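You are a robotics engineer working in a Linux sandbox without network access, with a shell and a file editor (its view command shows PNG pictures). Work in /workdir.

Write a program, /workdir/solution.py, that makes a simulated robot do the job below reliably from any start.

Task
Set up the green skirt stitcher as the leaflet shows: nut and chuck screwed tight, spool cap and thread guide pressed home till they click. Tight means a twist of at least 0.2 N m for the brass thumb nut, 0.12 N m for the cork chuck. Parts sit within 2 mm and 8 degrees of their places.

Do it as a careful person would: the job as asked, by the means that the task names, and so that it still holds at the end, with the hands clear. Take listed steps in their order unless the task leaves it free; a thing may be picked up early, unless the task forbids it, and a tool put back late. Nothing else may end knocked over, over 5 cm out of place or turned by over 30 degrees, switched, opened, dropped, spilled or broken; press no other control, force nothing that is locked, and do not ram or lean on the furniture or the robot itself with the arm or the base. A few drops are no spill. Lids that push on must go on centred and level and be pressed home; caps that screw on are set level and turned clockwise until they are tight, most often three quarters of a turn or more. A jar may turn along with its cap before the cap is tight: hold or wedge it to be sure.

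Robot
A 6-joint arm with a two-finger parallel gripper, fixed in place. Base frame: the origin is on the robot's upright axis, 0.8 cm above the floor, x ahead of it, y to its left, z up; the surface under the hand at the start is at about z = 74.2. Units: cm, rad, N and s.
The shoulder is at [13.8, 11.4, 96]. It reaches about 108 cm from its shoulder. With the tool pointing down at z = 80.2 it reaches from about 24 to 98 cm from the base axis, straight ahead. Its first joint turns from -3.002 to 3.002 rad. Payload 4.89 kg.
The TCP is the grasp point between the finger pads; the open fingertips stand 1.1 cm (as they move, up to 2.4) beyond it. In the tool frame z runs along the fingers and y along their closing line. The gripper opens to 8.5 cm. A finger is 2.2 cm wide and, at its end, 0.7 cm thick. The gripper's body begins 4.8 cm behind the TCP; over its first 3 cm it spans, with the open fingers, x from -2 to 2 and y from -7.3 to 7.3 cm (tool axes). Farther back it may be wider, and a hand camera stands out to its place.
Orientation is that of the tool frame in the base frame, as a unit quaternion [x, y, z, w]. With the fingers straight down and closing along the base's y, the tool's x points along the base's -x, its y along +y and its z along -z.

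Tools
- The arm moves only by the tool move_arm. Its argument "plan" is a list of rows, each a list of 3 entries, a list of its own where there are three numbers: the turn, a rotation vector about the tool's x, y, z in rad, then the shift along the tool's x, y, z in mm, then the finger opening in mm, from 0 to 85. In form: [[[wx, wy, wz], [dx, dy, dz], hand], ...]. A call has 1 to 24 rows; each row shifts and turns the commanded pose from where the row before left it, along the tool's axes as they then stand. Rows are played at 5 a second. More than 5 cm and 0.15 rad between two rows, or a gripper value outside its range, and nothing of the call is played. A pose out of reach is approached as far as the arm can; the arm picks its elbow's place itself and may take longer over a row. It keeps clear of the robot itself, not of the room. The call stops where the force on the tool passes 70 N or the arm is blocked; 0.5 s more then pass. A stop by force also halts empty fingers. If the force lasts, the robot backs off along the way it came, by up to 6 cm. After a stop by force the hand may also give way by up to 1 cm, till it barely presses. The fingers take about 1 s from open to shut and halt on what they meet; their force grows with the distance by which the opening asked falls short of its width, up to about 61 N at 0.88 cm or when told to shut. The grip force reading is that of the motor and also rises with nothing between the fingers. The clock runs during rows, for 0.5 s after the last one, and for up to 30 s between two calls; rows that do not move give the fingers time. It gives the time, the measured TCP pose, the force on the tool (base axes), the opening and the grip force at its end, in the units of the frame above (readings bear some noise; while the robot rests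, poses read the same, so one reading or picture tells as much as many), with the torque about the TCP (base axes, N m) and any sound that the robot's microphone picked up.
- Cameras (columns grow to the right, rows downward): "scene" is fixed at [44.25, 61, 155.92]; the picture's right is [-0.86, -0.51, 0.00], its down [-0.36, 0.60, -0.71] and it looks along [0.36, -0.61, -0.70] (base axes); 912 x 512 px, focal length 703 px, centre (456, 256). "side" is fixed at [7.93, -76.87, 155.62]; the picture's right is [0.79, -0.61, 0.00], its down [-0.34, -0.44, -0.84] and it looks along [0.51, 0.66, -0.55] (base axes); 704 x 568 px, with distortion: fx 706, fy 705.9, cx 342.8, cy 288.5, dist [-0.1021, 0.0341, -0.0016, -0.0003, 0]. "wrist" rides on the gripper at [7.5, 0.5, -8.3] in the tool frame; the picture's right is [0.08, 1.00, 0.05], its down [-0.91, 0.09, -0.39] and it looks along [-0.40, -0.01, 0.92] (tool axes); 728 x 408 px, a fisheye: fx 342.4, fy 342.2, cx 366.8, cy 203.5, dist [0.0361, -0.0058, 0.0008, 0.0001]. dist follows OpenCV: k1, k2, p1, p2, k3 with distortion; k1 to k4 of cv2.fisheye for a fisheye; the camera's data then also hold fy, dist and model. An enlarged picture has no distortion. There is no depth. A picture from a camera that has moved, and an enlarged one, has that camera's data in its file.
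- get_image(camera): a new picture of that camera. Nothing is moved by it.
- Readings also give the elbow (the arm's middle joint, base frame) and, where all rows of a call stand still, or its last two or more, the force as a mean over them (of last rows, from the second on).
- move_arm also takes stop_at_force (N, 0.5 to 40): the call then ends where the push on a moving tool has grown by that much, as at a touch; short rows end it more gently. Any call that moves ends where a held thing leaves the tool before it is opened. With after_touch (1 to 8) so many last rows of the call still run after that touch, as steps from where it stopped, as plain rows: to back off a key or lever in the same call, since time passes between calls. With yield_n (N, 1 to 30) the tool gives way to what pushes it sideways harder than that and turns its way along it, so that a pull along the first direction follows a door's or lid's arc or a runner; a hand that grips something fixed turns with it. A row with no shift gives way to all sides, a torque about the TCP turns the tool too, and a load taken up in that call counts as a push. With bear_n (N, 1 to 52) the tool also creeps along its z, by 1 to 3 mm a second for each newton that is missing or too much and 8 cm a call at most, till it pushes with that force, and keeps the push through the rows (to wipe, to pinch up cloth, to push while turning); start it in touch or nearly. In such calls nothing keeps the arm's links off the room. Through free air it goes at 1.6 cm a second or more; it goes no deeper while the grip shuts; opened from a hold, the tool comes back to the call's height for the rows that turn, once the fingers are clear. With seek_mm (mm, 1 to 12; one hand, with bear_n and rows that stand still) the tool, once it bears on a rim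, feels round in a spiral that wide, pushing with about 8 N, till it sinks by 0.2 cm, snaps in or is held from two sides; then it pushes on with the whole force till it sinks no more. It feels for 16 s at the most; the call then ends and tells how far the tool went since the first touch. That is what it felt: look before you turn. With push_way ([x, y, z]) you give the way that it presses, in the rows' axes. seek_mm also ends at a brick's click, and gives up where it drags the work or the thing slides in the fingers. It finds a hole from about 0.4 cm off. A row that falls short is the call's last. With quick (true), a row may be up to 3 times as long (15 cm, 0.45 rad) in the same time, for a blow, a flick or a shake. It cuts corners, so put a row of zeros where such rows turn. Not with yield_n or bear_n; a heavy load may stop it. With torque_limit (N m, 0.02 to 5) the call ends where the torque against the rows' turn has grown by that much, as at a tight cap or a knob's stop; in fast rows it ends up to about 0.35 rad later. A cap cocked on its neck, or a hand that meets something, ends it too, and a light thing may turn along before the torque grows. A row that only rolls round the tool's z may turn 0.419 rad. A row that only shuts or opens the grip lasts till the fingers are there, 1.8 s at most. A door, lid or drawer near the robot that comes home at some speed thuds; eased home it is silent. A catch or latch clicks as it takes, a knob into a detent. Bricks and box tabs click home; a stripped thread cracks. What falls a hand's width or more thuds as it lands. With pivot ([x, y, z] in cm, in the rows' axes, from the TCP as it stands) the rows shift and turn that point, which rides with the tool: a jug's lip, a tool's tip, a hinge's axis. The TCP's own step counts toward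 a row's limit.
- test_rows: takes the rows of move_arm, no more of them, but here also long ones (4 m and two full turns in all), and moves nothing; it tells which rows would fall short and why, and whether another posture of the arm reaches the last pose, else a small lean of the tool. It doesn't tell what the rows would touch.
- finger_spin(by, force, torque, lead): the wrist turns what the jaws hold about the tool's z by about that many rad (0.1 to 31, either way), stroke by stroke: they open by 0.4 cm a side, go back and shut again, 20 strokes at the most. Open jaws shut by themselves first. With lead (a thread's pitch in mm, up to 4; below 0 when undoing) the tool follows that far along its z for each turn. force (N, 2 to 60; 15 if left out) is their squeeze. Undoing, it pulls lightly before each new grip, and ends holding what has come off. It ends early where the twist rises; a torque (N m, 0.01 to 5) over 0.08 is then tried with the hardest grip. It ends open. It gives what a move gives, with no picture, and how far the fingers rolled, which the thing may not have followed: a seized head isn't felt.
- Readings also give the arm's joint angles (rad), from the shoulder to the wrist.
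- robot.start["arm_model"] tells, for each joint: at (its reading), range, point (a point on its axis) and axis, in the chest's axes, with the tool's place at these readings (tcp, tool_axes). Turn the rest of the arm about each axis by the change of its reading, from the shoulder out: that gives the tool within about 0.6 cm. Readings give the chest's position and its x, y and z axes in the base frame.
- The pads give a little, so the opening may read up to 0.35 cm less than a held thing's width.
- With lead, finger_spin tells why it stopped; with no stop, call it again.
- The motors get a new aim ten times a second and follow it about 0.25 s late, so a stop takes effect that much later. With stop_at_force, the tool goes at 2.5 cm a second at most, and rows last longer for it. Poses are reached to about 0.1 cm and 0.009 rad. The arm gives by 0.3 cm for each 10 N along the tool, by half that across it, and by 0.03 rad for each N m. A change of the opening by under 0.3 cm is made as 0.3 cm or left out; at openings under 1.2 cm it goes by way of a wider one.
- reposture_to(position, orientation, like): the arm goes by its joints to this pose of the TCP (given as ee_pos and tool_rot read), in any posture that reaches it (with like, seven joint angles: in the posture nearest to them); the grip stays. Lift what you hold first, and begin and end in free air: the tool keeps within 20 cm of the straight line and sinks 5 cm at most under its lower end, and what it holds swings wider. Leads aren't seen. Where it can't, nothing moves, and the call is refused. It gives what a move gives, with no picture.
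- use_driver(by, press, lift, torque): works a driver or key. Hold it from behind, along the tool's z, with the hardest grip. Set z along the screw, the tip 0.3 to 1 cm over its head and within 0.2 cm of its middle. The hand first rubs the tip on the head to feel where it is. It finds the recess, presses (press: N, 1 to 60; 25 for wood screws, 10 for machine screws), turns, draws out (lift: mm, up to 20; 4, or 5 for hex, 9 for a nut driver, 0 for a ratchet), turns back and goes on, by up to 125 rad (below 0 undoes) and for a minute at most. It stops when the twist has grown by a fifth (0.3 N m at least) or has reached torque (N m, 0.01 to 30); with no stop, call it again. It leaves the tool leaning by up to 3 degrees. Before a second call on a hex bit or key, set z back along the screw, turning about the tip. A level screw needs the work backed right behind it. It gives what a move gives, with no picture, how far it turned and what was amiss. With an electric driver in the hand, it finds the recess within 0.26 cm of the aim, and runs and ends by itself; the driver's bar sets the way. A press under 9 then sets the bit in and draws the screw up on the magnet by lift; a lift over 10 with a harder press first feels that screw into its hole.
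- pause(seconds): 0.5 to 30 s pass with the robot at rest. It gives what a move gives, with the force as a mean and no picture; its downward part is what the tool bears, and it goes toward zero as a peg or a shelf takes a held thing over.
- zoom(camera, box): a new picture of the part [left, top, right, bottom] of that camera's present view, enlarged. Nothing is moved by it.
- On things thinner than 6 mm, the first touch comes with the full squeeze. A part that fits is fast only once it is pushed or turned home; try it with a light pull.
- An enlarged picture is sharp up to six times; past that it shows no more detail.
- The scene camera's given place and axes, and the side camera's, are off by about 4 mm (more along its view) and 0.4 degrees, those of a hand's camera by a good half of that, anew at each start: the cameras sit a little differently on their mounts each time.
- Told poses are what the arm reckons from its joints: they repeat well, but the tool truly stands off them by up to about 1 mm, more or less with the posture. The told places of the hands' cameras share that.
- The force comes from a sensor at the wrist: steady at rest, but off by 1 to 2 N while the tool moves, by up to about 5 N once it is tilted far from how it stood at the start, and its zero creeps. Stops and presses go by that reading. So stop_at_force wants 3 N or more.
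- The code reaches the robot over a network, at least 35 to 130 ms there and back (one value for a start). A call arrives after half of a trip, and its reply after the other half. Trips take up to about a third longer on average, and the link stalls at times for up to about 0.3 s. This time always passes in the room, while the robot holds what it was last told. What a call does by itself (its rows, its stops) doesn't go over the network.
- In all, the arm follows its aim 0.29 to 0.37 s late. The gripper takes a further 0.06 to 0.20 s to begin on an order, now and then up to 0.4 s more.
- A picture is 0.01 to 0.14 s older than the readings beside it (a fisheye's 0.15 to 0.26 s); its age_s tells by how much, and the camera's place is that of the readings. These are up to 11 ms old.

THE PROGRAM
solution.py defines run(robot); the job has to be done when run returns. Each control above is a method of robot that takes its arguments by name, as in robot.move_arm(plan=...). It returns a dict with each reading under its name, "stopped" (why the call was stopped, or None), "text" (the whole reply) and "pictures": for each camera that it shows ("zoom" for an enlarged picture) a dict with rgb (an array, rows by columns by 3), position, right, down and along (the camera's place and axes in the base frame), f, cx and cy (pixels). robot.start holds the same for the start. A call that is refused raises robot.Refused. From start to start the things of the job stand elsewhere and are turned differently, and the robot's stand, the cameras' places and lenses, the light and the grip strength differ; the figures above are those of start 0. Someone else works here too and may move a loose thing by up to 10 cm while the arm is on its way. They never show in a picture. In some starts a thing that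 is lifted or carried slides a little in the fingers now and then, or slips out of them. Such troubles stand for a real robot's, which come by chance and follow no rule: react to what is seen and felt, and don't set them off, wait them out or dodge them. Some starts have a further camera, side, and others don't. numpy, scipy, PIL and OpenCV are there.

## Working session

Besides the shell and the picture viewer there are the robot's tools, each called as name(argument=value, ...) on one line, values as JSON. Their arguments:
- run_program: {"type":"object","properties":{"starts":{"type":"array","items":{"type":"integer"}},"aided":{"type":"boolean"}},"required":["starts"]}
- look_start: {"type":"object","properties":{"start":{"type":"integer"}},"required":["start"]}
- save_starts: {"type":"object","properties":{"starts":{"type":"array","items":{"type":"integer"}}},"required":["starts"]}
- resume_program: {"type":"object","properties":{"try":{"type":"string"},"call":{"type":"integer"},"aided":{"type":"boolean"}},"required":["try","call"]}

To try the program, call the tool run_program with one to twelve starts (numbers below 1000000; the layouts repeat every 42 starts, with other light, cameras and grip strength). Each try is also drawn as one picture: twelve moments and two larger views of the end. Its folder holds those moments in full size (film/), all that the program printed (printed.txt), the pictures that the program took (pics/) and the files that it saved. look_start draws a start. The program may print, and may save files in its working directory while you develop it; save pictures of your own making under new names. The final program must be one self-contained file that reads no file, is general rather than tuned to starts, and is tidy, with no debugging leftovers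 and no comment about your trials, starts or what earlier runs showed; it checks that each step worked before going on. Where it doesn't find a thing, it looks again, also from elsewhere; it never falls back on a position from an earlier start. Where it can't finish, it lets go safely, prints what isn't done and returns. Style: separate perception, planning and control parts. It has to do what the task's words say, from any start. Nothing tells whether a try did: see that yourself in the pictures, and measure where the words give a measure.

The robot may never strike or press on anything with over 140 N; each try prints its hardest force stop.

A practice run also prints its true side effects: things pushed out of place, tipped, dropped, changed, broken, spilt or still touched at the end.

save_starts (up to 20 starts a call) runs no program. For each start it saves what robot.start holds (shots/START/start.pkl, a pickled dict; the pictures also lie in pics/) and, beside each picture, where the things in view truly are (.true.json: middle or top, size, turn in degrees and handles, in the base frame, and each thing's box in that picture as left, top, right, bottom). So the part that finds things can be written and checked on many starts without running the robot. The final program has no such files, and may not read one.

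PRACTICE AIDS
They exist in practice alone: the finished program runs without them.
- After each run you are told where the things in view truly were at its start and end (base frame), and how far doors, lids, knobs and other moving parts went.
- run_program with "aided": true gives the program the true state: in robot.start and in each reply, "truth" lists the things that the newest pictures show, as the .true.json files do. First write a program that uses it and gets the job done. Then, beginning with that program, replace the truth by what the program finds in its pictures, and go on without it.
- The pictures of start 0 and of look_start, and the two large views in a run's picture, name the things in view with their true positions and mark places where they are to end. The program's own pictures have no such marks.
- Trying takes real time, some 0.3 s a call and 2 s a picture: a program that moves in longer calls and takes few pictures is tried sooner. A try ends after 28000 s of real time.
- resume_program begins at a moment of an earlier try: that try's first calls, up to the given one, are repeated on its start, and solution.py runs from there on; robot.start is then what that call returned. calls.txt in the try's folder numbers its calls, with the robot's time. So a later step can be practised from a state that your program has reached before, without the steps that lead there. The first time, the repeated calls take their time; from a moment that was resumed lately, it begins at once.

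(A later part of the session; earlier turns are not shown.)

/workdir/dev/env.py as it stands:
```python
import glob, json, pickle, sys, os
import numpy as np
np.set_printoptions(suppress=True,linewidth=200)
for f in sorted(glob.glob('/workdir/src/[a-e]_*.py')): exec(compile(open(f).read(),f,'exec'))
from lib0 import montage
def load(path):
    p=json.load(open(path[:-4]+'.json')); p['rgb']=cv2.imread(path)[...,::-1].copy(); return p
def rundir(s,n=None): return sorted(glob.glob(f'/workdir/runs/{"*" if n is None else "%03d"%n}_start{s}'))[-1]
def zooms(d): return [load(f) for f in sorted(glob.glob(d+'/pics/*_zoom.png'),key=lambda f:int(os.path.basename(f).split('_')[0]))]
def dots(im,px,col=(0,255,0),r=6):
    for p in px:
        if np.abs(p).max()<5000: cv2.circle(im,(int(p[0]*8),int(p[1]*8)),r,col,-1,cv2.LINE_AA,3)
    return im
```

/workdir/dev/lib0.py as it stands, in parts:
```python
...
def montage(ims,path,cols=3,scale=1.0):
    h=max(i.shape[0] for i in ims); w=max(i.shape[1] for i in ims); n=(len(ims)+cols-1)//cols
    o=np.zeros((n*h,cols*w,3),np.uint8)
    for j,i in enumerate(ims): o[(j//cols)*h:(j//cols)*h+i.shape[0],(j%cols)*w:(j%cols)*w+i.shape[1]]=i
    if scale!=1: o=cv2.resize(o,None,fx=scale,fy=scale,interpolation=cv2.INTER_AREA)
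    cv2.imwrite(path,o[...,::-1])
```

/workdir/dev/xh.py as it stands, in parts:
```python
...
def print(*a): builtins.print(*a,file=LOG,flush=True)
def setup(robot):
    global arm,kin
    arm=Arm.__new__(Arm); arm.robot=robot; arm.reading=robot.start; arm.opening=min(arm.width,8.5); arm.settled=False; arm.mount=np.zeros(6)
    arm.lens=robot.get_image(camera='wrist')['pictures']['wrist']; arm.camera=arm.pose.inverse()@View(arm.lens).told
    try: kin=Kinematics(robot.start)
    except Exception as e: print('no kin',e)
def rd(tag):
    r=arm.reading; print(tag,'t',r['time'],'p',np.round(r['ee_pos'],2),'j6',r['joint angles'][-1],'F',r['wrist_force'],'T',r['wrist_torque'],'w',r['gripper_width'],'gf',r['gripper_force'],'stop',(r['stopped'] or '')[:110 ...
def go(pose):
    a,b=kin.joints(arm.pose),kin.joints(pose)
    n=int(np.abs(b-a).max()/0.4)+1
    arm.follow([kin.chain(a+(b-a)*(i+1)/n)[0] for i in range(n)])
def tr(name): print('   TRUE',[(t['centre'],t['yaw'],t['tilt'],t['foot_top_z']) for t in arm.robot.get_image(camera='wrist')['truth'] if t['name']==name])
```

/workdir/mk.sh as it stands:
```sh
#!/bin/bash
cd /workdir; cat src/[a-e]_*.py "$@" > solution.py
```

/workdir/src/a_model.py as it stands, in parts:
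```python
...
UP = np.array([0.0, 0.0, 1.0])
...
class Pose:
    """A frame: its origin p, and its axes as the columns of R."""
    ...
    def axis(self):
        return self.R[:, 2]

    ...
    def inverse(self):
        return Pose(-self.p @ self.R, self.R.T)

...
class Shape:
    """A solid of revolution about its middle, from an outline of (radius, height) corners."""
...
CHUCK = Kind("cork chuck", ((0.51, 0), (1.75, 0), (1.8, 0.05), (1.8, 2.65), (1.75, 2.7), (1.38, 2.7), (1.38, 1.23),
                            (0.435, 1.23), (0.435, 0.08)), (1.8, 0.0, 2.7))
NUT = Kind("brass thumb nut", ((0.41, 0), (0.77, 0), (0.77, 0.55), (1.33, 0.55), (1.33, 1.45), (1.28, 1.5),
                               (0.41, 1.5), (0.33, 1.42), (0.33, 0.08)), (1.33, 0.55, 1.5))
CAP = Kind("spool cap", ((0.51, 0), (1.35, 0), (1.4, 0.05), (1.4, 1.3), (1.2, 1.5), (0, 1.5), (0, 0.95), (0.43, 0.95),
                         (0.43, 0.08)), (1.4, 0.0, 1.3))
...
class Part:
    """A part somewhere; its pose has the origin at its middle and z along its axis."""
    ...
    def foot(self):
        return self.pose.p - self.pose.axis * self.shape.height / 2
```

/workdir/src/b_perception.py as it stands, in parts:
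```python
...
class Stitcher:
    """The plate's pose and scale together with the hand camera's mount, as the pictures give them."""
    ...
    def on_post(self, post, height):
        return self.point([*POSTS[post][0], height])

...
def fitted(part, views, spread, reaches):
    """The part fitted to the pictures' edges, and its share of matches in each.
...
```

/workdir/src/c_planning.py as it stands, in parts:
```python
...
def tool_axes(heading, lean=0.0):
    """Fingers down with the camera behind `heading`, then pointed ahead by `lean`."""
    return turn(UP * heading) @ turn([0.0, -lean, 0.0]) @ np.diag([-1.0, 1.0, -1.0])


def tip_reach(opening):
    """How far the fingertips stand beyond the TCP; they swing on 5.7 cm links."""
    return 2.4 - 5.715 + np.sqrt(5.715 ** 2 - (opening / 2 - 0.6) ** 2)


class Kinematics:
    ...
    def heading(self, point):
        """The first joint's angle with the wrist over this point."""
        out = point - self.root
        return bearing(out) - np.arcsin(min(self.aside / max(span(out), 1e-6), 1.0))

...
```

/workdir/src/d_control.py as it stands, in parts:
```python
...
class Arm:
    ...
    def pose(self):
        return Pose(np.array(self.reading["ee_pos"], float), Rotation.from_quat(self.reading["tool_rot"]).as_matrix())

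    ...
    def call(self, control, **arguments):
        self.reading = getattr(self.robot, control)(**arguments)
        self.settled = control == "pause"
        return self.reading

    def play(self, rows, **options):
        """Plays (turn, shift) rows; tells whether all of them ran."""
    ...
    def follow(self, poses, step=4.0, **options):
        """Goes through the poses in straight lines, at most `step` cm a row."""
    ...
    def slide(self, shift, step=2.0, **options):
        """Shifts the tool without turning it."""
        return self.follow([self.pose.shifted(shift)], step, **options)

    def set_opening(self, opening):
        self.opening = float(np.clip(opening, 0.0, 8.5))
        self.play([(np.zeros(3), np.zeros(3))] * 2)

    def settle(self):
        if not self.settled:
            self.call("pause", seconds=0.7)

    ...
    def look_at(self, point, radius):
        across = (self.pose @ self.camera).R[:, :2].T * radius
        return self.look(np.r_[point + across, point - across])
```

```bash
cd /workdir && cut -c1-420 runs/009_start19/log.txt
```

```text
start t 313.9 p [69.29 22.79 84.02] j6 0.279 F [-0.4, -0.3, 0.4] T [0.12, -0.08, 0.01] w 2.6 gf 42.5 stop stopped in row 6: the force on the tool changed by as much as was asked; the commanded pose now lies on the ro {'stopped in row 6': "the force on the tool changed by as much as was asked; the commanded pose now lies on the row's line, as far along as the tool got"}
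   TRUE [([69.3, 22.8, 82.0], -15.0, 0, [81.3, 82.8])]
spin t 331.4 p [69.28 22.8  83.98] j6 1.187 F [0.0, -0.1, -0.2] T [0.03, 0.0, 0.0] w 3.88 gf 0.1 stop  {'mean force': [-0.05, -0.13, -0.11], 'fingers rolled': 3.002, 'strokes': 3}
   TRUE [([69.3, 22.8, 82.0], 173.0, 0, [81.3, 82.7])]
time: 331.4
ee_pos: [69.28, 22.8, 83.98]
tool_rot: [0.498, 0.867, 0.002, 0.002]
wrist_force: [0.0, -0.1, -0.2]
mean force: [-0.05, -0.13, -0.11]
wrist_torque: [0.03, 0.0, 0.0]
gripper_width: 3.88
gripper_force: 0.1
joint angles: [0.145, 0.6, 0.0, 1.597, 2.203, 1.571, 1.187]
elbow: [29.6, 4.21, 131.1]
chest position: [-0.02, -0.0, 96.01]
chest axes: [[1.0, 0.0, 0.0], [0.0, 1.0, 0.0], [0.0, 0.0, 1.0]]
fingers rolled: 3.002
strokes: 3
spin t 348.8 p [69.27 22.76 83.94] j6 2.098 F [-1.1, -0.3, 0.1] T [0.05, -0.16, 0.01] w 3.88 gf 0.0 stop  {'mean force': [-1.07, -0.44, 0.03], 'fingers rolled': 3.002, 'strokes': 2}
   TRUE [([69.3, 22.8, 82.0], 1.0, 0, [81.2, 82.7])]
spin t 373.0 p [69.27 22.8  83.92] j6 1.962 F [-0.8, -0.1, 0.2] T [0.02, -0.12, 0.0] w 3.88 gf 0.0 stop  {'mean force': [-0.63, 0.0, 0.22], 'fingers rolled': 3.002, 'strokes': 3}
   TRUE [([69.3, 22.8, 81.9], -171.0, 0, [81.2, 82.6])]
spin t 397.6 p [69.27 22.85 83.88] j6 1.831 F [0.2, -0.6, 0.2] T [0.08, 0.04, -0.02] w 3.88 gf 0.0 stop  {'mean force': [0.08, -0.57, 0.09], 'fingers rolled': 3.002, 'strokes': 3}
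   TRUE [([69.3, 22.8, 81.9], 17.0, 0, [81.1, 82.6])]
spin t 422.2 p [69.29 22.83 83.88] j6 1.693 F [0.4, -0.4, -0.4] T [0.07, 0.06, -0.01] w 3.88 gf 0.2 stop  {'mean force': [0.4, -0.29, -0.39], 'fingers rolled': 3.002, 'strokes': 3}
   TRUE [([69.3, 22.8, 81.8], -155.0, 0, [81.1, 82.5])]
spin t 448.1 p [69.29 22.86 83.9 ] j6 1.555 F [-0.4, -0.4, -0.1] T [0.07, -0.06, -0.01] w 3.88 gf 0.0 stop  {'mean force': [-0.49, -0.16, -0.08], 'fingers rolled': 3.002, 'strokes': 3}
   TRUE [([69.3, 22.8, 81.8], 32.0, 0, [81.0, 82.5])]
spin t 465.2 p [69.33 22.76 83.88] j6 2.459 F [-0.4, 0.5, 0.5] T [-0.06, -0.07, -0.01] w 3.88 gf 0.1 stop  {'mean force': [-0.5, 0.42, 0.32], 'fingers rolled': 3.002, 'strokes': 2}
   TRUE [([69.3, 22.8, 81.7], -141.0, 0, [81.0, 82.5])]
spin t 489.8 p [69.34 22.76 83.87] j6 2.321 F [-0.3, -0.8, 0.9] T [0.12, -0.05, -0.01] w 3.88 gf 0.0 stop  {'mean force': [-0.39, -0.74, 0.8], 'fingers rolled': 3.002, 'strokes': 3}
   TRUE [([69.3, 22.8, 81.7], 47.0, 0, [80.9, 82.4])]
spin t 514.8 p [69.31 22.68 83.89] j6 2.183 F [-0.2, 0.1, 0.2] T [-0.01, -0.03, -0.01] w 3.88 gf 0.1 stop  {'mean force': [-0.17, 0.15, -0.01], 'fingers rolled': 3.002, 'strokes': 3}
   TRUE [([69.3, 22.8, 81.6], -127.0, 0, [80.9, 82.4])]
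spin t 538.8 p [69.36 22.72 83.85] j6 2.042 F [-0.1, -0.5, 0.4] T [0.08, -0.02, -0.02] w 3.88 gf 0.0 stop  {'mean force': [-0.18, -0.7, 0.42], 'fingers rolled': 3.002, 'strokes': 3}
   TRUE [([69.3, 22.8, 81.6], 60.0, 0, [80.8, 82.3])]
time: 538.8
ee_pos: [69.36, 22.72, 83.85]
tool_rot: [0.815, 0.58, -0.01, -0.013]
wrist_force: [-0.1, -0.5, 0.4]
mean force: [-0.18, -0.7, 0.42]
wrist_torque: [0.08, -0.02, -0.02]
gripper_width: 3.88
gripper_force: 0.0
joint angles: [0.138, 0.613, 0.0, 1.567, 2.15, 1.555, 2.042]
elbow: [30.11, 4.11, 130.81]
chest position: [-0.02, -0.0, 96.01]
chest axes: [[1.0, 0.0, 0.0], [0.0, 1.0, 0.0], [0.0, 0.0, 1.0]]
fingers rolled: 3.002
strokes: 3
```

```bash
cd /workdir && python -c "
import sys; sys.path.insert(0,'dev')
from env import *
d=rundir(19,8)
montage([load(d+'/pics/%03d_zoom.png'%i)['rgb'] for i in (183,186,194,200,207,215)],'v/t.png',3,0.65)"
```

```text
Traceback (most recent call last):
  File "<string>", line 5, in <module>
    montage([load(d+'/pics/%03d_zoom.png'%i)['rgb'] for i in (183,186,194,200,207,215)],'v/t.png',3,0.65)
             ~~~~^^^^^^^^^^^^^^^^^^^^^^^^^^^
  File "/workdir/dev/env.py", line 7, in load
    p=json.load(open(path[:-4]+'.json')); p['rgb']=cv2.imread(path)[...,::-1].copy(); return p
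                ~~~~^^^^^^^^^^^^^^^^^^^
FileNotFoundError: [Errno 2] No such file or directory: '/workdir/runs/008_start19/pics/186_zoom.json'
```

View /workdir/v/t.png

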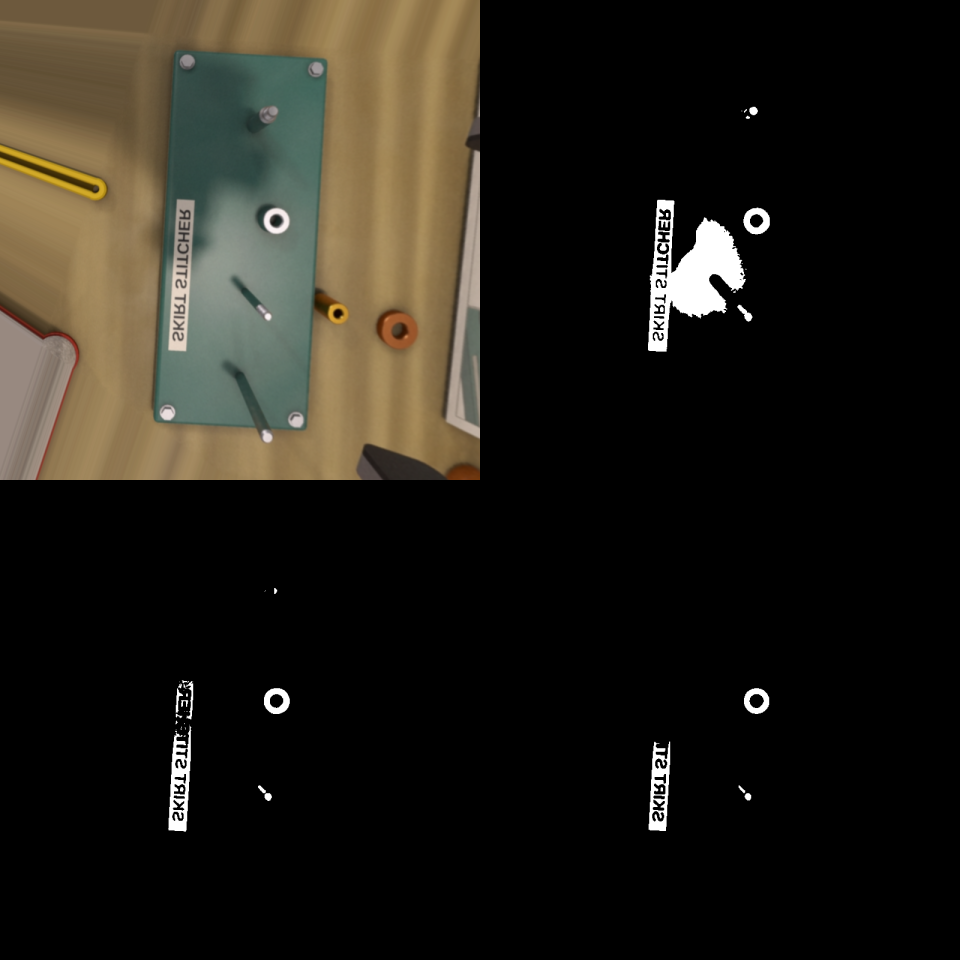

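```bash
cd /workdir && ls runs/008_start19/pics | grep png | tr '\n' ' '; cat > dev/x2.py <<'E'
def run(robot):
    setup(robot); arm.opening=2.1; rd('start'); tr(NUT.name)
    for i in range(3):
        arm.call('finger_spin',by=25.0,lead=1.0,torque=0.26,force=20); rd('spin'); tr(NUT.name)
    print(arm.reading['text'])
    arm.set_opening(0); rd('grip')
    for i in range(16):
        arm.play([([0,0,0.03],np.zeros(3))]); rd('twist')
    tr(NUT.name)
E
./mk.sh dev/xh.py dev/x2.py
```

```text
000_scene.png 000_side.png 000_wrist.png 004_zoom.png 008_zoom.png 013_zoom.png 022_zoom.png 026_zoom.png 030_zoom.png 035_zoom.png 039_zoom.png 042_zoom.png 046_zoom.png 049_zoom.png 060_zoom.png 067_zoom.png 068_wrist.png 072_zoom.png 075_zoom.png 085_zoom.png 093_zoom.png 094_wrist.png 098_zoom.png 101_zoom.png 111_zoom.png 118_zoom.png 119_wrist.png 123_zoom.png 126_zoom.png 135_zoom.png 143_zoom.png 144_wrist.png 147_zoom.png 150_zoom.png 159_zoom.png 166_zoom.png 167_wrist.png 170_zoom.png 174_zoom.png 183_zoom.png 189_zoom.png 190_wrist.png 194_zoom.png 197_zoom.png 206_zoom.png 213_zoom.png 214_wrist.png 217_zoom.png 220_zoom.png 229_zoom.png 235_zoom.png 236_wrist.png 240_zoom.png 243_zoom.png 252_zoom.png 
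```

resume_program(try="008_start19", call=217, aided=true)

```text
start 19: the program ran to its end; ended at 483 s after 26 calls; force stops 0; side effects: stitcher nut is still touched; picture: runs/010_start19/film.png
truly, at the start (base frame, cm): spool seat middle [52.9, 40.7, 74.8], turned 89.0 degrees; thread spool middle [57.7, 45.8, 77.0], turned 154.0 degrees; brass pillar middle [80.2, 7.6, 75.8], turned -77.0 degrees; tension disc middle [56.7, -6.2, 76.3], turned 105.0 degrees; tension disc middle [59.0, -12.1, 76.3], turned -88.0 degrees; tension buffer middle [65.9, -7.1, 75.7], turned -55.0 degrees; bronze ring middle [82.3, 12.6, 74.7], turned 166.0 degrees; hand wheel middle [85.7, 28.2, 75.8], turned -175.0 degrees; spool cap middle [79.0, 33.7, 75.1], turned -23.0 degrees; brass thumb nut middle [59.6, 9.2, 75.1], turned -11.0 degrees; thread guide middle [79.9, 17.4, 75.1], turned 25.0 degrees; cork chuck middle [73.3, 51.6, 75.7], turned 79.0 degrees; green plume middle [57.7, -44.2, 81.0], turned -79.0 degrees; green plume middle [63.5, -43.0, 81.0], turned -79.0 degrees; pink plume middle [51.9, -45.4, 81.0], turned -79.0 degrees; red disc middle [56.7, -24.4, 76.2], turned 70.0 degrees
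truly, at the end (base frame, cm): spool seat middle [70.2, 29.3, 76.4], turned 53.0 degrees; thread spool middle [70.2, 29.4, 79.6], turned 116.0 degrees; brass pillar middle [69.4, 22.8, 77.4], turned -81.0 degrees; tension disc middle [69.4, 22.8, 79.0], turned 120.0 degrees; tension disc middle [69.3, 22.8, 79.4], turned -70.0 degrees; tension buffer middle [69.3, 22.8, 80.2], turned -44.0 degrees; hand wheel middle [67.6, 10.0, 78.2], turned 167.0 degrees; spool cap middle [79.0, 33.7, 75.1], turned -23.0 degrees; brass thumb nut middle [69.3, 22.8, 81.5], turned -170.0 degrees; thread guide middle [79.9, 17.4, 75.1], turned 25.0 degrees; cork chuck middle [73.3, 51.6, 75.7], turned 79.0 degrees; parts board middle [64.7, -6.5, 75.6], turned -69.0 degrees; leaflet middle [101.6, 14.5, 87.4], turned -97.0 degrees; orange wheel middle [67.0, 58.5, 76.1], turned -149.0 degrees
```

```bash
cd /workdir && cut -c1-520 runs/010_start19/log.txt
```

```text
start t 313.9 p [69.29 22.79 84.02] j6 0.279 F [-0.4, -0.3, 0.4] T [0.12, -0.08, 0.01] w 2.6 gf 42.5 stop stopped in row 6: the force on the tool changed by as much as was asked; the commanded pose now lies on the ro {'stopped in row 6': "the force on the tool changed by as much as was asked; the commanded pose now lies on the row's line, as far along as the tool got"}
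   TRUE [([69.3, 22.8, 82.0], -15.0, 0, [81.3, 82.8])]
spin t 381.0 p [69.29 22.77 83.73] j6 2.723 F [-0.4, -1.0, 0.4] T [0.14, -0.06, 0.0] w 3.88 gf 0.0 stop  {'mean force': [-0.31, -0.91, 0.3], 'fingers rolled': 18.151, 'strokes': 7}
   TRUE [([69.3, 22.8, 81.8], 24.0, 0, [81.0, 82.5])]
spin t 454.2 p [69.28 22.79 83.61] j6 1.429 F [-0.6, -0.3, -0.4] T [0.06, -0.11, 0.0] w 3.84 gf 0.1 stop the twist at the wrist rose to the torque asked for {'mean force': [-0.5, -0.26, -0.26], 'fingers rolled': 14.573, 'strokes': 7}
   TRUE [([69.3, 22.8, 81.5], -148.0, 0, [80.8, 82.3])]
spin t 466.9 p [69.28 22.79 83.61] j6 1.433 F [-0.5, 0.0, -0.3] T [0.01, -0.08, 0.0] w 3.84 gf 0.0 stop the twist at the wrist rose to the torque asked for {'mean force': [-0.44, 0.06, -0.1], 'fingers rolled': 0.0, 'strokes': 2}
   TRUE [([69.3, 22.8, 81.5], -150.0, 0, [80.8, 82.3])]
time: 466.9
ee_pos: [69.28, 22.79, 83.61]
tool_rot: [0.601, 0.799, 0.0, -0.002]
wrist_force: [-0.5, 0.0, -0.3]
mean force: [-0.44, 0.06, -0.1]
wrist_torque: [0.01, -0.08, 0.0]
gripper_width: 3.84
gripper_force: 0.0
joint angles: [0.143, 0.607, 0.0, 1.593, 2.199, 1.567, 1.433]
elbow: [29.89, 4.2, 130.9]
chest position: [-0.02, -0.0, 96.01]
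chest axes: [[1.0, 0.0, 0.0], [0.0, 1.0, 0.0], [0.0, 0.0, 1.0]]
fingers rolled: 0.0
strokes: 2
stopped: the twist at the wrist rose to the torque asked for
grip t 468.8 p [69.29 22.79 83.61] j6 1.433 F [-2.8, -0.5, 1.6] T [0.14, -0.48, -0.02] w 2.56 gf 73.6 stop  {'mean force': [-0.28, 0.11, 0.48]}
twist t 469.7 p [69.29 22.79 83.61] j6 1.445 F [-1.6, -0.4, 1.8] T [-0.08, 0.22, 0.5] w 2.56 gf 74.1 stop  {}
twist t 470.6 p [69.29 22.79 83.6 ] j6 1.477 F [1.7, -0.1, 0.0] T [0.02, -0.2, 0.58] w 2.56 gf 73.6 stop  {}
twist t 471.4 p [69.29 22.79 83.6 ] j6 1.51 F [-2.5, -0.9, 2.0] T [0.06, -0.22, 0.52] w 2.56 gf 74.0 stop  {}
twist t 472.3 p [69.29 22.8  83.6 ] j6 1.536 F [1.6, 0.0, -0.2] T [0.03, -0.22, 0.62] w 2.56 gf 73.7 stop  {}
twist t 473.2 p [69.29 22.8  83.6 ] j6 1.566 F [-1.0, -0.4, 1.0] T [-0.05, 0.32, 0.56] w 2.56 gf 73.9 stop  {}
twist t 474.1 p [69.29 22.8  83.59] j6 1.593 F [-0.5, -0.5, -0.3] T [0.11, -0.43, 0.56] w 2.56 gf 74.2 stop  {}
twist t 475.0 p [69.29 22.8  83.59] j6 1.623 F [2.5, -0.4, -0.4] T [0.08, 0.25, 0.59] w 2.56 gf 73.9 stop  {}
twist t 475.9 p [69.29 22.8  83.59] j6 1.651 F [-2.8, -1.1, 2.7] T [0.06, -0.07, 0.65] w 2.56 gf 74.1 stop  {}
twist t 476.7 p [69.29 22.8  83.59] j6 1.682 F [1.8, -0.2, 0.0] T [0.08, -0.14, 0.69] w 2.56 gf 73.4 stop  {}
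twist t 477.7 p [69.29 22.8  83.58] j6 1.712 F [-2.2, -0.4, 2.3] T [-0.08, 0.02, 0.78] w 2.56 gf 74.4 stop  {}
twist t 478.7 p [69.29 22.8  83.58] j6 1.74 F [2.0, -0.3, 0.2] T [0.12, 0.36, 0.65] w 2.56 gf 73.5 stop  {}
twist t 479.6 p [69.29 22.8  83.58] j6 1.768 F [0.5, -0.7, 0.1] T [0.1, 0.13, 0.85] w 2.56 gf 74.1 stop  {}
twist t 480.4 p [69.29 22.8  83.58] j6 1.798 F [-2.1, -0.7, 2.2] T [-0.02, 0.04, 0.85] w 2.6 gf 73.0 stop  {}
twist t 481.3 p [69.29 22.8  83.57] j6 1.831 F [0.2, -0.2, 0.6] T [0.08, 0.22, 0.76] w 2.6 gf 73.6 stop  {}
twist t 482.2 p [69.29 22.8  83.57] j6 1.857 F [1.3, -1.0, 0.0] T [0.13, -0.24, 0.84] w 2.6 gf 73.3 stop  {}
twist t 483.1 p [69.29 22.8  83.57] j6 1.887 F [-0.8, -1.1, -0.3] T [-0.03, -0.47, 0.77] w 2.6 gf 74.0 stop  {}
   TRUE [([69.3, 22.8, 81.5], -170.0, 0, [80.8, 82.3])]
```

```bash
cd /workdir && tail -28 runs/010_start19/calls.txt | head -12; cat > dev/x2.py <<'E'
V=[68.24206637810472,19.007076089114037,75.88545481986375,-1.7066478833651324,0.9782355635083676,0.11574338430560173,0.19760886325804936,0,-0.001,-0.008,0.004]
def run(robot):
    setup(robot); st=Stitcher(V); arm.mount=st.mount; s=st.scale
    arm.opening=1.9
    for i in range(14):
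        arm.play([([0,0,0.04],np.zeros(3))]*2); rd('twist')
    arm.set_opening(3.8); cruise=st.table+15; arm.slide(UP*6)
    for kind,post,seat,tip,c in [(CHUCK,'spindle',3.8,.9,[73.3, 51.6, 75.7])]:
        part=Part(kind,Shape(kind.outline,s),Pose(np.array(c),np.eye(3)))
        w=2*kind.band[0]*s; arm.opening=w+1.6
        R=tool_axes(kin.heading(part.pose.p))
        go(Pose(np.r_[part.pose.p[:2],cruise],R)); v1=arm.look_at(part.pose.p,6)
        arm.follow([Pose(part.foot+UP*(part.shape.height+3.2),R)],2); v2=arm.look_at(part.pose.p,5)
        part,m=fitted(part,[v1,v2],[.3,.3,.05,.001,.001],(10,6,3,2)); print('fit',part.pose.p.round(2),part.foot[2]-st.table,m)
        arm.follow([Pose(part.foot+UP*(tip*s+tip_reach(w)),R)],1); rd('down')
        arm.set_opening(w-.5); arm.settle(); rd('grip')
        hold=arm.pose.inverse()@part.pose; print('hold',hold.p.round(2))
        arm.slide(UP*(cruise+2-arm.pose.p[2])); rd('lift')
        H=Stitcher.POST_SHAPES[post].height
        R=tool_axes(st.values[3]+np.pi/2)
        def tool(hh): return Pose(st.on_post(post,hh)+UP*part.shape.height/2-R@hold.p,R)
        go(Pose(np.r_[tool(0).p[:2],max(cruise+2,tool(H+2).p[2])],R)); arm.follow([tool(H+1.0)],1)
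        arm.settle(); held=replace(part,pose=arm.pose@hold); v=arm.look_at(held.foot,4+part.shape.height/2)
        f,m=fitted(held,[v],[.1,.1,.05,.02,.02],(10,6,3,2)); h2=arm.pose.inverse()@f.pose; print('inhand',h2.p.round(2),h2.axis.round(3),m)
        err=f.foot-st.on_post(post,H+1); print('err',err.round(2))
        arm.slide(-err-UP*.7*s,.3); rd('trim')
        depth=(H+.3-seat)*s+0.1
        arm.slide(-UP*depth,.1,stop_at_force=6); rd('insert'); print('foot',(arm.pose@h2).p[2]-part.shape.height/2-st.on_post(post,seat)[2])
        tr(kind.name)
E
./mk.sh dev/xh.py dev/x2.py
```

```text
216 312.1 s move_arm
217 313.9 s move_arm
218 313.9 s get_image
219 314.0 s get_image
220 381.0 s finger_spin
221 381.1 s get_image
222 454.2 s finger_spin
223 454.2 s get_image
224 466.9 s finger_spin
225 466.9 s get_image
226 468.8 s move_arm
227 469.7 s move_arm
```

resume_program(try="010_start19", call=242, aided=true)

```text
start 19: the program crashed; ended at 501 s after 17 calls; force stops 0; side effects: none; picture: runs/011_start19/film.png
truly, at the start (base frame, cm): spool seat middle [52.9, 40.7, 74.8], turned 89.0 degrees; thread spool middle [57.7, 45.8, 77.0], turned 154.0 degrees; brass pillar middle [80.2, 7.6, 75.8], turned -77.0 degrees; tension disc middle [56.7, -6.2, 76.3], turned 105.0 degrees; tension disc middle [59.0, -12.1, 76.3], turned -88.0 degrees; tension buffer middle [65.9, -7.1, 75.7], turned -55.0 degrees; bronze ring middle [82.3, 12.6, 74.7], turned 166.0 degrees; hand wheel middle [85.7, 28.2, 75.8], turned -175.0 degrees; spool cap middle [79.0, 33.7, 75.1], turned -23.0 degrees; brass thumb nut middle [59.6, 9.2, 75.1], turned -11.0 degrees; thread guide middle [79.9, 17.4, 75.1], turned 25.0 degrees; cork chuck middle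 [73.3, 51.6, 75.7], turned 79.0 degrees; green plume middle [57.7, -44.2, 81.0], turned -79.0 degrees; green plume middle [63.5, -43.0, 81.0], turned -79.0 degrees; pink plume middle [51.9, -45.4, 81.0], turned -79.0 degrees; red disc middle [56.7, -24.4, 76.2], turned 70.0 degrees
truly, at the end (base frame, cm): spool seat middle [70.2, 29.3, 76.4], turned 53.0 degrees; thread spool middle [70.2, 29.4, 79.6], turned 116.0 degrees; brass pillar middle [69.4, 22.8, 77.4], turned -82.0 degrees; tension disc middle [69.4, 22.8, 79.0], turned 120.0 degrees; tension disc middle [69.3, 22.8, 79.4], turned -71.0 degrees; tension buffer middle [69.3, 22.8, 80.2], turned -44.0 degrees; hand wheel middle [67.6, 10.0, 78.2], turned 167.0 degrees; spool cap middle [79.0, 33.7, 75.1], turned -23.0 degrees; brass thumb nut middle [69.3, 22.8, 81.5], turned -179.0 degrees; thread guide middle [79.9, 17.4, 75.1], turned 25.0 degrees; cork chuck middle [73.3, 51.6, 75.7], turned 79.0 degrees; parts board middle [64.7, -6.5, 75.6], turned -69.0 degrees; leaflet middle [101.6, 14.5, 87.4], turned -97.0 degrees; orange wheel middle [67.0, 58.5, 76.1], turned -149.0 degrees
Traceback (most recent call last):
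  File "solution.py", line 598, in run
    go(Pose(np.r_[part.pose.p[:2],cruise],R)); v1=arm.look_at(part.pose.p,6)
    ~~^^^^^^^^^^^^^^^^^^^^^^^^^^^^^^^^^^^^^^^
  File "solution.py", line 584, in go
    n=int(np.abs(b-a).max()/0.4)+1
                 ~^~
TypeError: unsupported operand type(s) for -: 'float' and 'NoneType'
```

```bash
cd /workdir && cut -c1-200 runs/011_start19/log.txt; tail -3 runs/011_start19/calls.txt
```

```text
twist t 484.2 p [69.31 22.81 83.58] j6 1.965 F [-0.1, -0.5, 0.7] T [0.08, 0.1, 0.84] w 2.6 gf 73.7 stop  {}
twist t 485.3 p [69.31 22.83 83.57] j6 2.049 F [1.2, 0.0, -0.3] T [0.09, -0.01, 0.69] w 2.64 gf 73.7 stop  {}
twist t 486.4 p [69.32 22.84 83.57] j6 2.135 F [0.4, -0.5, -0.1] T [0.15, -0.06, 0.61] w 2.64 gf 73.6 stop  {}
twist t 487.5 p [69.33 22.84 83.57] j6 2.218 F [-0.6, -0.7, 0.6] T [0.06, -0.13, 0.46] w 2.64 gf 73.7 stop  {}
twist t 488.5 p [69.31 22.81 83.57] j6 2.306 F [-0.7, 0.1, 1.6] T [-0.06, -0.09, 0.27] w 2.6 gf 74.1 stop  {}
twist t 489.6 p [69.31 22.81 83.57] j6 2.382 F [-0.4, -0.6, 0.4] T [0.05, -0.04, 0.37] w 2.56 gf 73.2 stop  {}
twist t 490.7 p [69.32 22.82 83.57] j6 2.449 F [-0.5, -0.3, 1.1] T [0.03, 0.03, 0.72] w 2.56 gf 73.9 stop  {}
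twist t 491.9 p [69.33 22.82 83.57] j6 2.524 F [0.2, -0.4, 0.4] T [-0.32, -0.23, 0.85] w 2.6 gf 74.7 stop  {}
twist t 493.1 p [69.34 22.82 83.57] j6 2.613 F [-0.1, -0.3, -0.2] T [0.23, 0.1, 0.7] w 2.6 gf 73.7 stop  {}
twist t 494.2 p [69.31 22.8  83.57] j6 2.69 F [0.1, 0.4, 0.5] T [-0.05, -0.06, 0.66] w 2.64 gf 73.8 stop  {}
twist t 495.3 p [69.31 22.8  83.57] j6 2.775 F [0.1, -0.5, -0.5] T [0.05, -0.06, 0.53] w 2.64 gf 73.5 stop  {}
twist t 496.4 p [69.33 22.81 83.57] j6 2.857 F [0.3, -0.4, 0.0] T [0.15, 0.05, 0.33] w 2.6 gf 73.1 stop  {}
twist t 497.4 p [69.31 22.8  83.57] j6 2.941 F [-0.5, -0.1, 0.0] T [0.01, -0.05, 0.3] w 2.56 gf 73.6 stop  {}
twist t 498.5 p [69.31 22.8  83.57] j6 3.014 F [-0.1, -1.2, -0.2] T [0.12, -0.18, 0.67] w 2.56 gf 73.6 stop  {}
257 498.5 s move_arm
258 499.8 s move_arm
259 501.3 s move_arm
```

```bash
cd /workdir && sed -i "s/a,b=kin.joints(arm.pose),kin.joints(pose)/a,b=np.delete(arm.reading['joint angles'],2),kin.joints(pose)/" dev/xh.py && python - <<'E'
s=open('dev/x2.py').read()
s=s.replace("""    arm.opening=1.9
    for i in range(14):
        arm.play([([0,0,0.04],np.zeros(3))]*2); rd('twist')
    arm.set_opening(3.8); cruise=st.table+15; arm.slide(UP*6)
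""","    cruise=st.table+15\n")
s=s.replace("[(CHUCK,'spindle',3.8,.9,[73.3, 51.6, 75.7])]","[(CAP,'pin',6.5,.3,[79.0, 33.7, 75.1]),(CHUCK,'spindle',3.8,.9,[73.3, 51.6, 75.7])]")
s+="""        if kind is CAP:
            for i in range(12): 
                arm.slide(-UP*.12); rd('push')
                if arm.reading['wrist_force'][2]>45: break
            tr(kind.name); arm.set_opening(w+1.2); arm.slide(UP*6); tr(kind.name)
"""
open('dev/x2.py','w').write(s)
E
./mk.sh dev/xh.py dev/x2.py
```

```text
(no output)
```

resume_program(try="011_start19", call=259, aided=true)

```text
start 19: the program ran to its end; ended at 566 s after 51 calls; force stops 0; side effects: stitcher chuck is still touched; picture: runs/012_start19/film.png
truly, at the start (base frame, cm): spool seat middle [52.9, 40.7, 74.8], turned 89.0 degrees; thread spool middle [57.7, 45.8, 77.0], turned 154.0 degrees; brass pillar middle [80.2, 7.6, 75.8], turned -77.0 degrees; tension disc middle [56.7, -6.2, 76.3], turned 105.0 degrees; tension disc middle [59.0, -12.1, 76.3], turned -88.0 degrees; tension buffer middle [65.9, -7.1, 75.7], turned -55.0 degrees; bronze ring middle [82.3, 12.6, 74.7], turned 166.0 degrees; hand wheel middle [85.7, 28.2, 75.8], turned -175.0 degrees; spool cap middle [79.0, 33.7, 75.1], turned -23.0 degrees; brass thumb nut middle [59.6, 9.2, 75.1], turned -11.0 degrees; thread guide middle [79.9, 17.4, 75.1], turned 25.0 degrees; cork chuck middle [73.3, 51.6, 75.7], turned 79.0 degrees; green plume middle [57.7, -44.2, 81.0], turned -79.0 degrees; green plume middle [63.5, -43.0, 81.0], turned -79.0 degrees; pink plume middle [51.9, -45.4, 81.0], turned -79.0 degrees; red disc middle [56.7, -24.4, 76.2], turned 70.0 degrees
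truly, at the end (base frame, cm): spool seat middle [70.2, 29.3, 76.4], turned 53.0 degrees; thread spool middle [70.2, 29.4, 79.6], turned 116.0 degrees; brass pillar middle [69.4, 22.8, 77.4], turned -82.0 degrees; tension disc middle [69.4, 22.8, 79.0], turned 120.0 degrees; tension disc middle [69.3, 22.8, 79.4], turned -71.0 degrees; tension buffer middle [69.3, 22.8, 80.2], turned -44.0 degrees; hand wheel middle [67.6, 10.0, 78.2], turned 167.0 degrees; spool cap middle [70.2, 29.4, 83.0], turned -46.0 degrees; brass thumb nut middle [69.3, 22.8, 81.5], turned -179.0 degrees; thread guide middle [79.9, 17.4, 75.1], turned 25.0 degrees; cork chuck middle [67.6, 10.0, 81.4], turned 37.0 degrees; parts board middle [64.7, -6.5, 75.6], turned -69.0 degrees; leaflet middle [101.6, 14.5, 87.4], turned -97.0 degrees; red disc middle [56.7, -24.4, 76.2], turned 70.0 degrees; steel washer middle [50.0, -21.9, 76.2], turned 70.0 degrees; peg board middle [50.6, -22.1, 75.5], turned -110.0 degrees
```

```bash
cd /workdir && cut -c1-230 runs/012_start19/log.txt; tail -3 runs/012_start19/calls.txt
```

```text
fit [78.93 33.73 75.04] -0.013762234524079986 [0.81364074 0.80653821]
down t 512.8 p [78.96 33.78 76.87] j6 -0.003 F [-0.2, 0.4, -0.1] T [-0.04, -0.04, -0.01] w 4.36 gf 0.3 stop  {}
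grip t 516.3 p [78.95 33.76 76.99] j6 -0.003 F [-0.3, -0.4, 3.7] T [0.05, -0.03, -0.01] w 2.72 gf 42.5 stop  {'mean force': [0.02, -0.37, 3.22]}
hold [ 0.02 -0.02  1.95]
lift t 518.6 p [78.86 33.75 91.25] j6 -0.003 F [-0.2, -0.4, -0.1] T [0.07, -0.04, -0.03] w 2.72 gf 42.2 stop  {}
inhand [0.07 0.02 1.97] [-0.008 -0.001 -1.   ] [0.75126725]
err [-0.08  0.03  0.02]
trim t 524.4 p [70.26 29.34 86.12] j6 0.374 F [-0.5, -0.5, 0.9] T [0.08, -0.07, 0.0] w 2.72 gf 41.8 stop  {}
insert t 527.0 p [70.23 29.35 85.58] j6 0.374 F [-0.8, -0.4, 0.6] T [0.08, -0.09, 0.01] w 2.72 gf 42.0 stop stopped in row 10: the force on the tool changed by as much as was asked; the commanded pose now lies on the r {'stopped i
foot 0.637263949743982
   TRUE [([70.2, 29.4, 83.7], -46.0, 0, [82.9, 84.4])]
push t 527.9 p [70.22 29.36 85.48] j6 0.374 F [-0.8, -0.4, 0.2] T [0.08, -0.1, -0.01] w 2.72 gf 42.1 stop  {}
push t 528.8 p [70.24 29.36 85.37] j6 0.374 F [-0.3, -0.2, 0.6] T [0.03, -0.05, -0.01] w 2.72 gf 42.2 stop  {}
push t 529.7 p [70.23 29.39 85.28] j6 0.374 F [-0.1, -0.5, 0.8] T [0.08, -0.01, -0.01] w 2.72 gf 42.4 stop  {}
push t 530.5 p [70.24 29.35 85.06] j6 0.374 F [-0.6, -0.4, 0.5] T [0.06, -0.09, 0.0] w 2.72 gf 42.0 stop  {}
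push t 531.4 p [70.24 29.35 85.05] j6 0.374 F [-0.6, -0.4, 2.8] T [0.08, -0.05, 0.0] w 2.72 gf 42.2 stop  {}
push t 532.3 p [70.24 29.35 85.04] j6 0.374 F [-1.0, -0.5, 5.3] T [0.07, -0.05, 0.0] w 2.72 gf 42.0 stop  {}
push t 533.2 p [70.24 29.35 85.03] j6 0.374 F [-1.6, -0.7, 7.5] T [0.09, -0.04, 0.01] w 2.72 gf 41.9 stop  {}
push t 534.0 p [70.24 29.36 85.03] j6 0.374 F [-2.1, -0.8, 9.6] T [0.09, -0.02, 0.0] w 2.72 gf 41.9 stop  {}
push t 534.9 p [70.19 29.36 84.96] j6 0.374 F [-2.6, -0.7, 9.4] T [0.04, 0.06, -0.01] w 2.72 gf 42.1 stop  {'heard': 'snap'}
push t 535.8 p [70.18 29.36 84.96] j6 0.374 F [-2.5, -0.9, 11.8] T [0.04, 0.04, 0.0] w 2.72 gf 42.0 stop  {}
push t 536.7 p [70.19 29.36 84.96] j6 0.374 F [-4.5, 1.0, 16.2] T [0.02, 0.11, -0.01] w 2.72 gf 42.3 stop  {}
push t 537.6 p [70.18 29.36 84.96] j6 0.374 F [-4.1, -1.3, 17.9] T [0.03, 0.09, 0.0] w 2.72 gf 42.0 stop  {}
   TRUE [([70.2, 29.4, 83.0], -46.0, 0, [82.3, 83.8])]
   TRUE [([70.2, 29.4, 83.0], -46.0, 0, [82.3, 83.8])]
fit [73.22 51.65 75.61] -0.03253160153776946 [0.65781263 0.57703204]
down t 548.7 p [73.23 51.64 77.4 ] j6 -0.002 F [-0.5, -0.4, 0.2] T [0.06, -0.09, 0.0] w 5.08 gf 0.1 stop  {}
grip t 552.2 p [73.23 51.64 77.41] j6 -0.002 F [-0.4, -0.1, 0.5] T [0.02, -0.08, 0.0] w 3.48 gf 41.6 stop  {'mean force': [-0.39, -0.27, 0.34]}
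hold [0.01 0.   1.8 ]
lift t 554.3 p [73.26 51.67 91.32] j6 -0.002 F [0.6, -0.2, 0.0] T [0.02, 0.08, -0.02] w 3.4 gf 39.3 stop  {}
inhand [0.03 0.05 1.84] [-0.011  0.008 -1.   ] [0.57461344]
err [-0.01  0.02 -0.04]
trim t 562.1 p [67.55  9.94 84.1 ] j6 0.08 F [-0.6, -0.2, 0.1] T [0.03, -0.1, -0.01] w 3.4 gf 39.6 stop  {}
insert t 565.8 p [67.63  9.99 83.15] j6 0.08 F [-1.1, -0.3, 0.7] T [0.06, -0.19, 0.0] w 3.4 gf 39.2 stop stopped in row 15: the force on the tool changed by as much as was asked; the commanded pose now lies on the r {'stopped in r
foot 0.38747462474388783
   TRUE [([67.6, 10.0, 81.4], 37.0, 0, [80.0, 82.7])]
308 562.1 s move_arm
309 565.8 s move_arm
310 565.8 s get_image
```

```bash
cd /workdir && cat > dev/x2.py <<'E'
V=[68.24206637810472,19.007076089114037,75.88545481986375,-1.7066478833651324,0.9782355635083676,0.11574338430560173,0.19760886325804936,0,-0.001,-0.008,0.004]
def run(robot):
    setup(robot); st=Stitcher(V); arm.mount=st.mount; s=st.scale; w=3.52; arm.opening=3.02
    for i in range(2): arm.slide(-UP*.11); rd('push')
    tr(CHUCK.name)
    for k in range(6):
        n=int((2.8-arm.reading['joint angles'][-1])/.2)
        ok=arm.play([([0,0,.2],np.zeros(3))]*min(n,24),torque_limit=0.1); rd('stroke'); tr(CHUCK.name)
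        if not ok: break
        arm.set_opening(w+1); n=int((arm.reading['joint angles'][-1]+2.2)/.4); arm.play([([0,0,-.4],np.zeros(3))]*n); arm.slide(-UP*.11); arm.set_opening(w-.5); rd('regrip')
    print(arm.reading['text'])
    for i in range(10):
        arm.play([([0,0,0.04],np.zeros(3))]); rd('twist')
    tr(CHUCK.name); arm.set_opening(2.5)
    for i in range(14):
        arm.play([([0,0,0.04],np.zeros(3))]*2); rd('twist')
    tr(CHUCK.name)
E
./mk.sh dev/xh.py dev/x2.py
```

```text
(no output)
```

resume_program(try="012_start19", call=309, aided=true)

```text
start 19: the program ran to its end; ended at 650 s after 57 calls; force stops 0; side effects: stitcher chuck is still touched; picture: runs/013_start19/film.png
truly, at the start (base frame, cm): spool seat middle [52.9, 40.7, 74.8], turned 89.0 degrees; thread spool middle [57.7, 45.8, 77.0], turned 154.0 degrees; brass pillar middle [80.2, 7.6, 75.8], turned -77.0 degrees; tension disc middle [56.7, -6.2, 76.3], turned 105.0 degrees; tension disc middle [59.0, -12.1, 76.3], turned -88.0 degrees; tension buffer middle [65.9, -7.1, 75.7], turned -55.0 degrees; bronze ring middle [82.3, 12.6, 74.7], turned 166.0 degrees; hand wheel middle [85.7, 28.2, 75.8], turned -175.0 degrees; spool cap middle [79.0, 33.7, 75.1], turned -23.0 degrees; brass thumb nut middle [59.6, 9.2, 75.1], turned -11.0 degrees; thread guide middle [79.9, 17.4, 75.1], turned 25.0 degrees; cork chuck middle [73.3, 51.6, 75.7], turned 79.0 degrees; green plume middle [57.7, -44.2, 81.0], turned -79.0 degrees; green plume middle [63.5, -43.0, 81.0], turned -79.0 degrees; pink plume middle [51.9, -45.4, 81.0], turned -79.0 degrees; red disc middle [56.7, -24.4, 76.2], turned 70.0 degrees
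truly, at the end (base frame, cm): spool seat middle [70.2, 29.3, 76.4], turned 53.0 degrees; thread spool middle [70.2, 29.4, 79.6], turned 116.0 degrees; brass pillar middle [69.4, 22.8, 77.4], turned -82.0 degrees; tension disc middle [69.4, 22.8, 79.0], turned 120.0 degrees; tension disc middle [69.3, 22.8, 79.4], turned -71.0 degrees; tension buffer middle [69.3, 22.8, 80.2], turned -44.0 degrees; hand wheel middle [67.6, 10.0, 78.2], turned 167.0 degrees; spool cap middle [70.2, 29.4, 83.0], turned -46.0 degrees; brass thumb nut middle [69.3, 22.8, 81.5], turned -179.0 degrees; thread guide middle [79.9, 17.4, 75.1], turned 25.0 degrees; cork chuck middle [67.6, 10.0, 81.0], turned 95.0 degrees; parts board middle [64.7, -6.5, 75.6], turned -69.0 degrees; leaflet middle [101.6, 14.5, 87.4], turned -97.0 degrees; red disc middle [56.7, -24.4, 76.2], turned 70.0 degrees; steel washer middle [50.0, -21.9, 76.2], turned 70.0 degrees; peg board middle [50.6, -22.1, 75.5], turned -110.0 degrees
```

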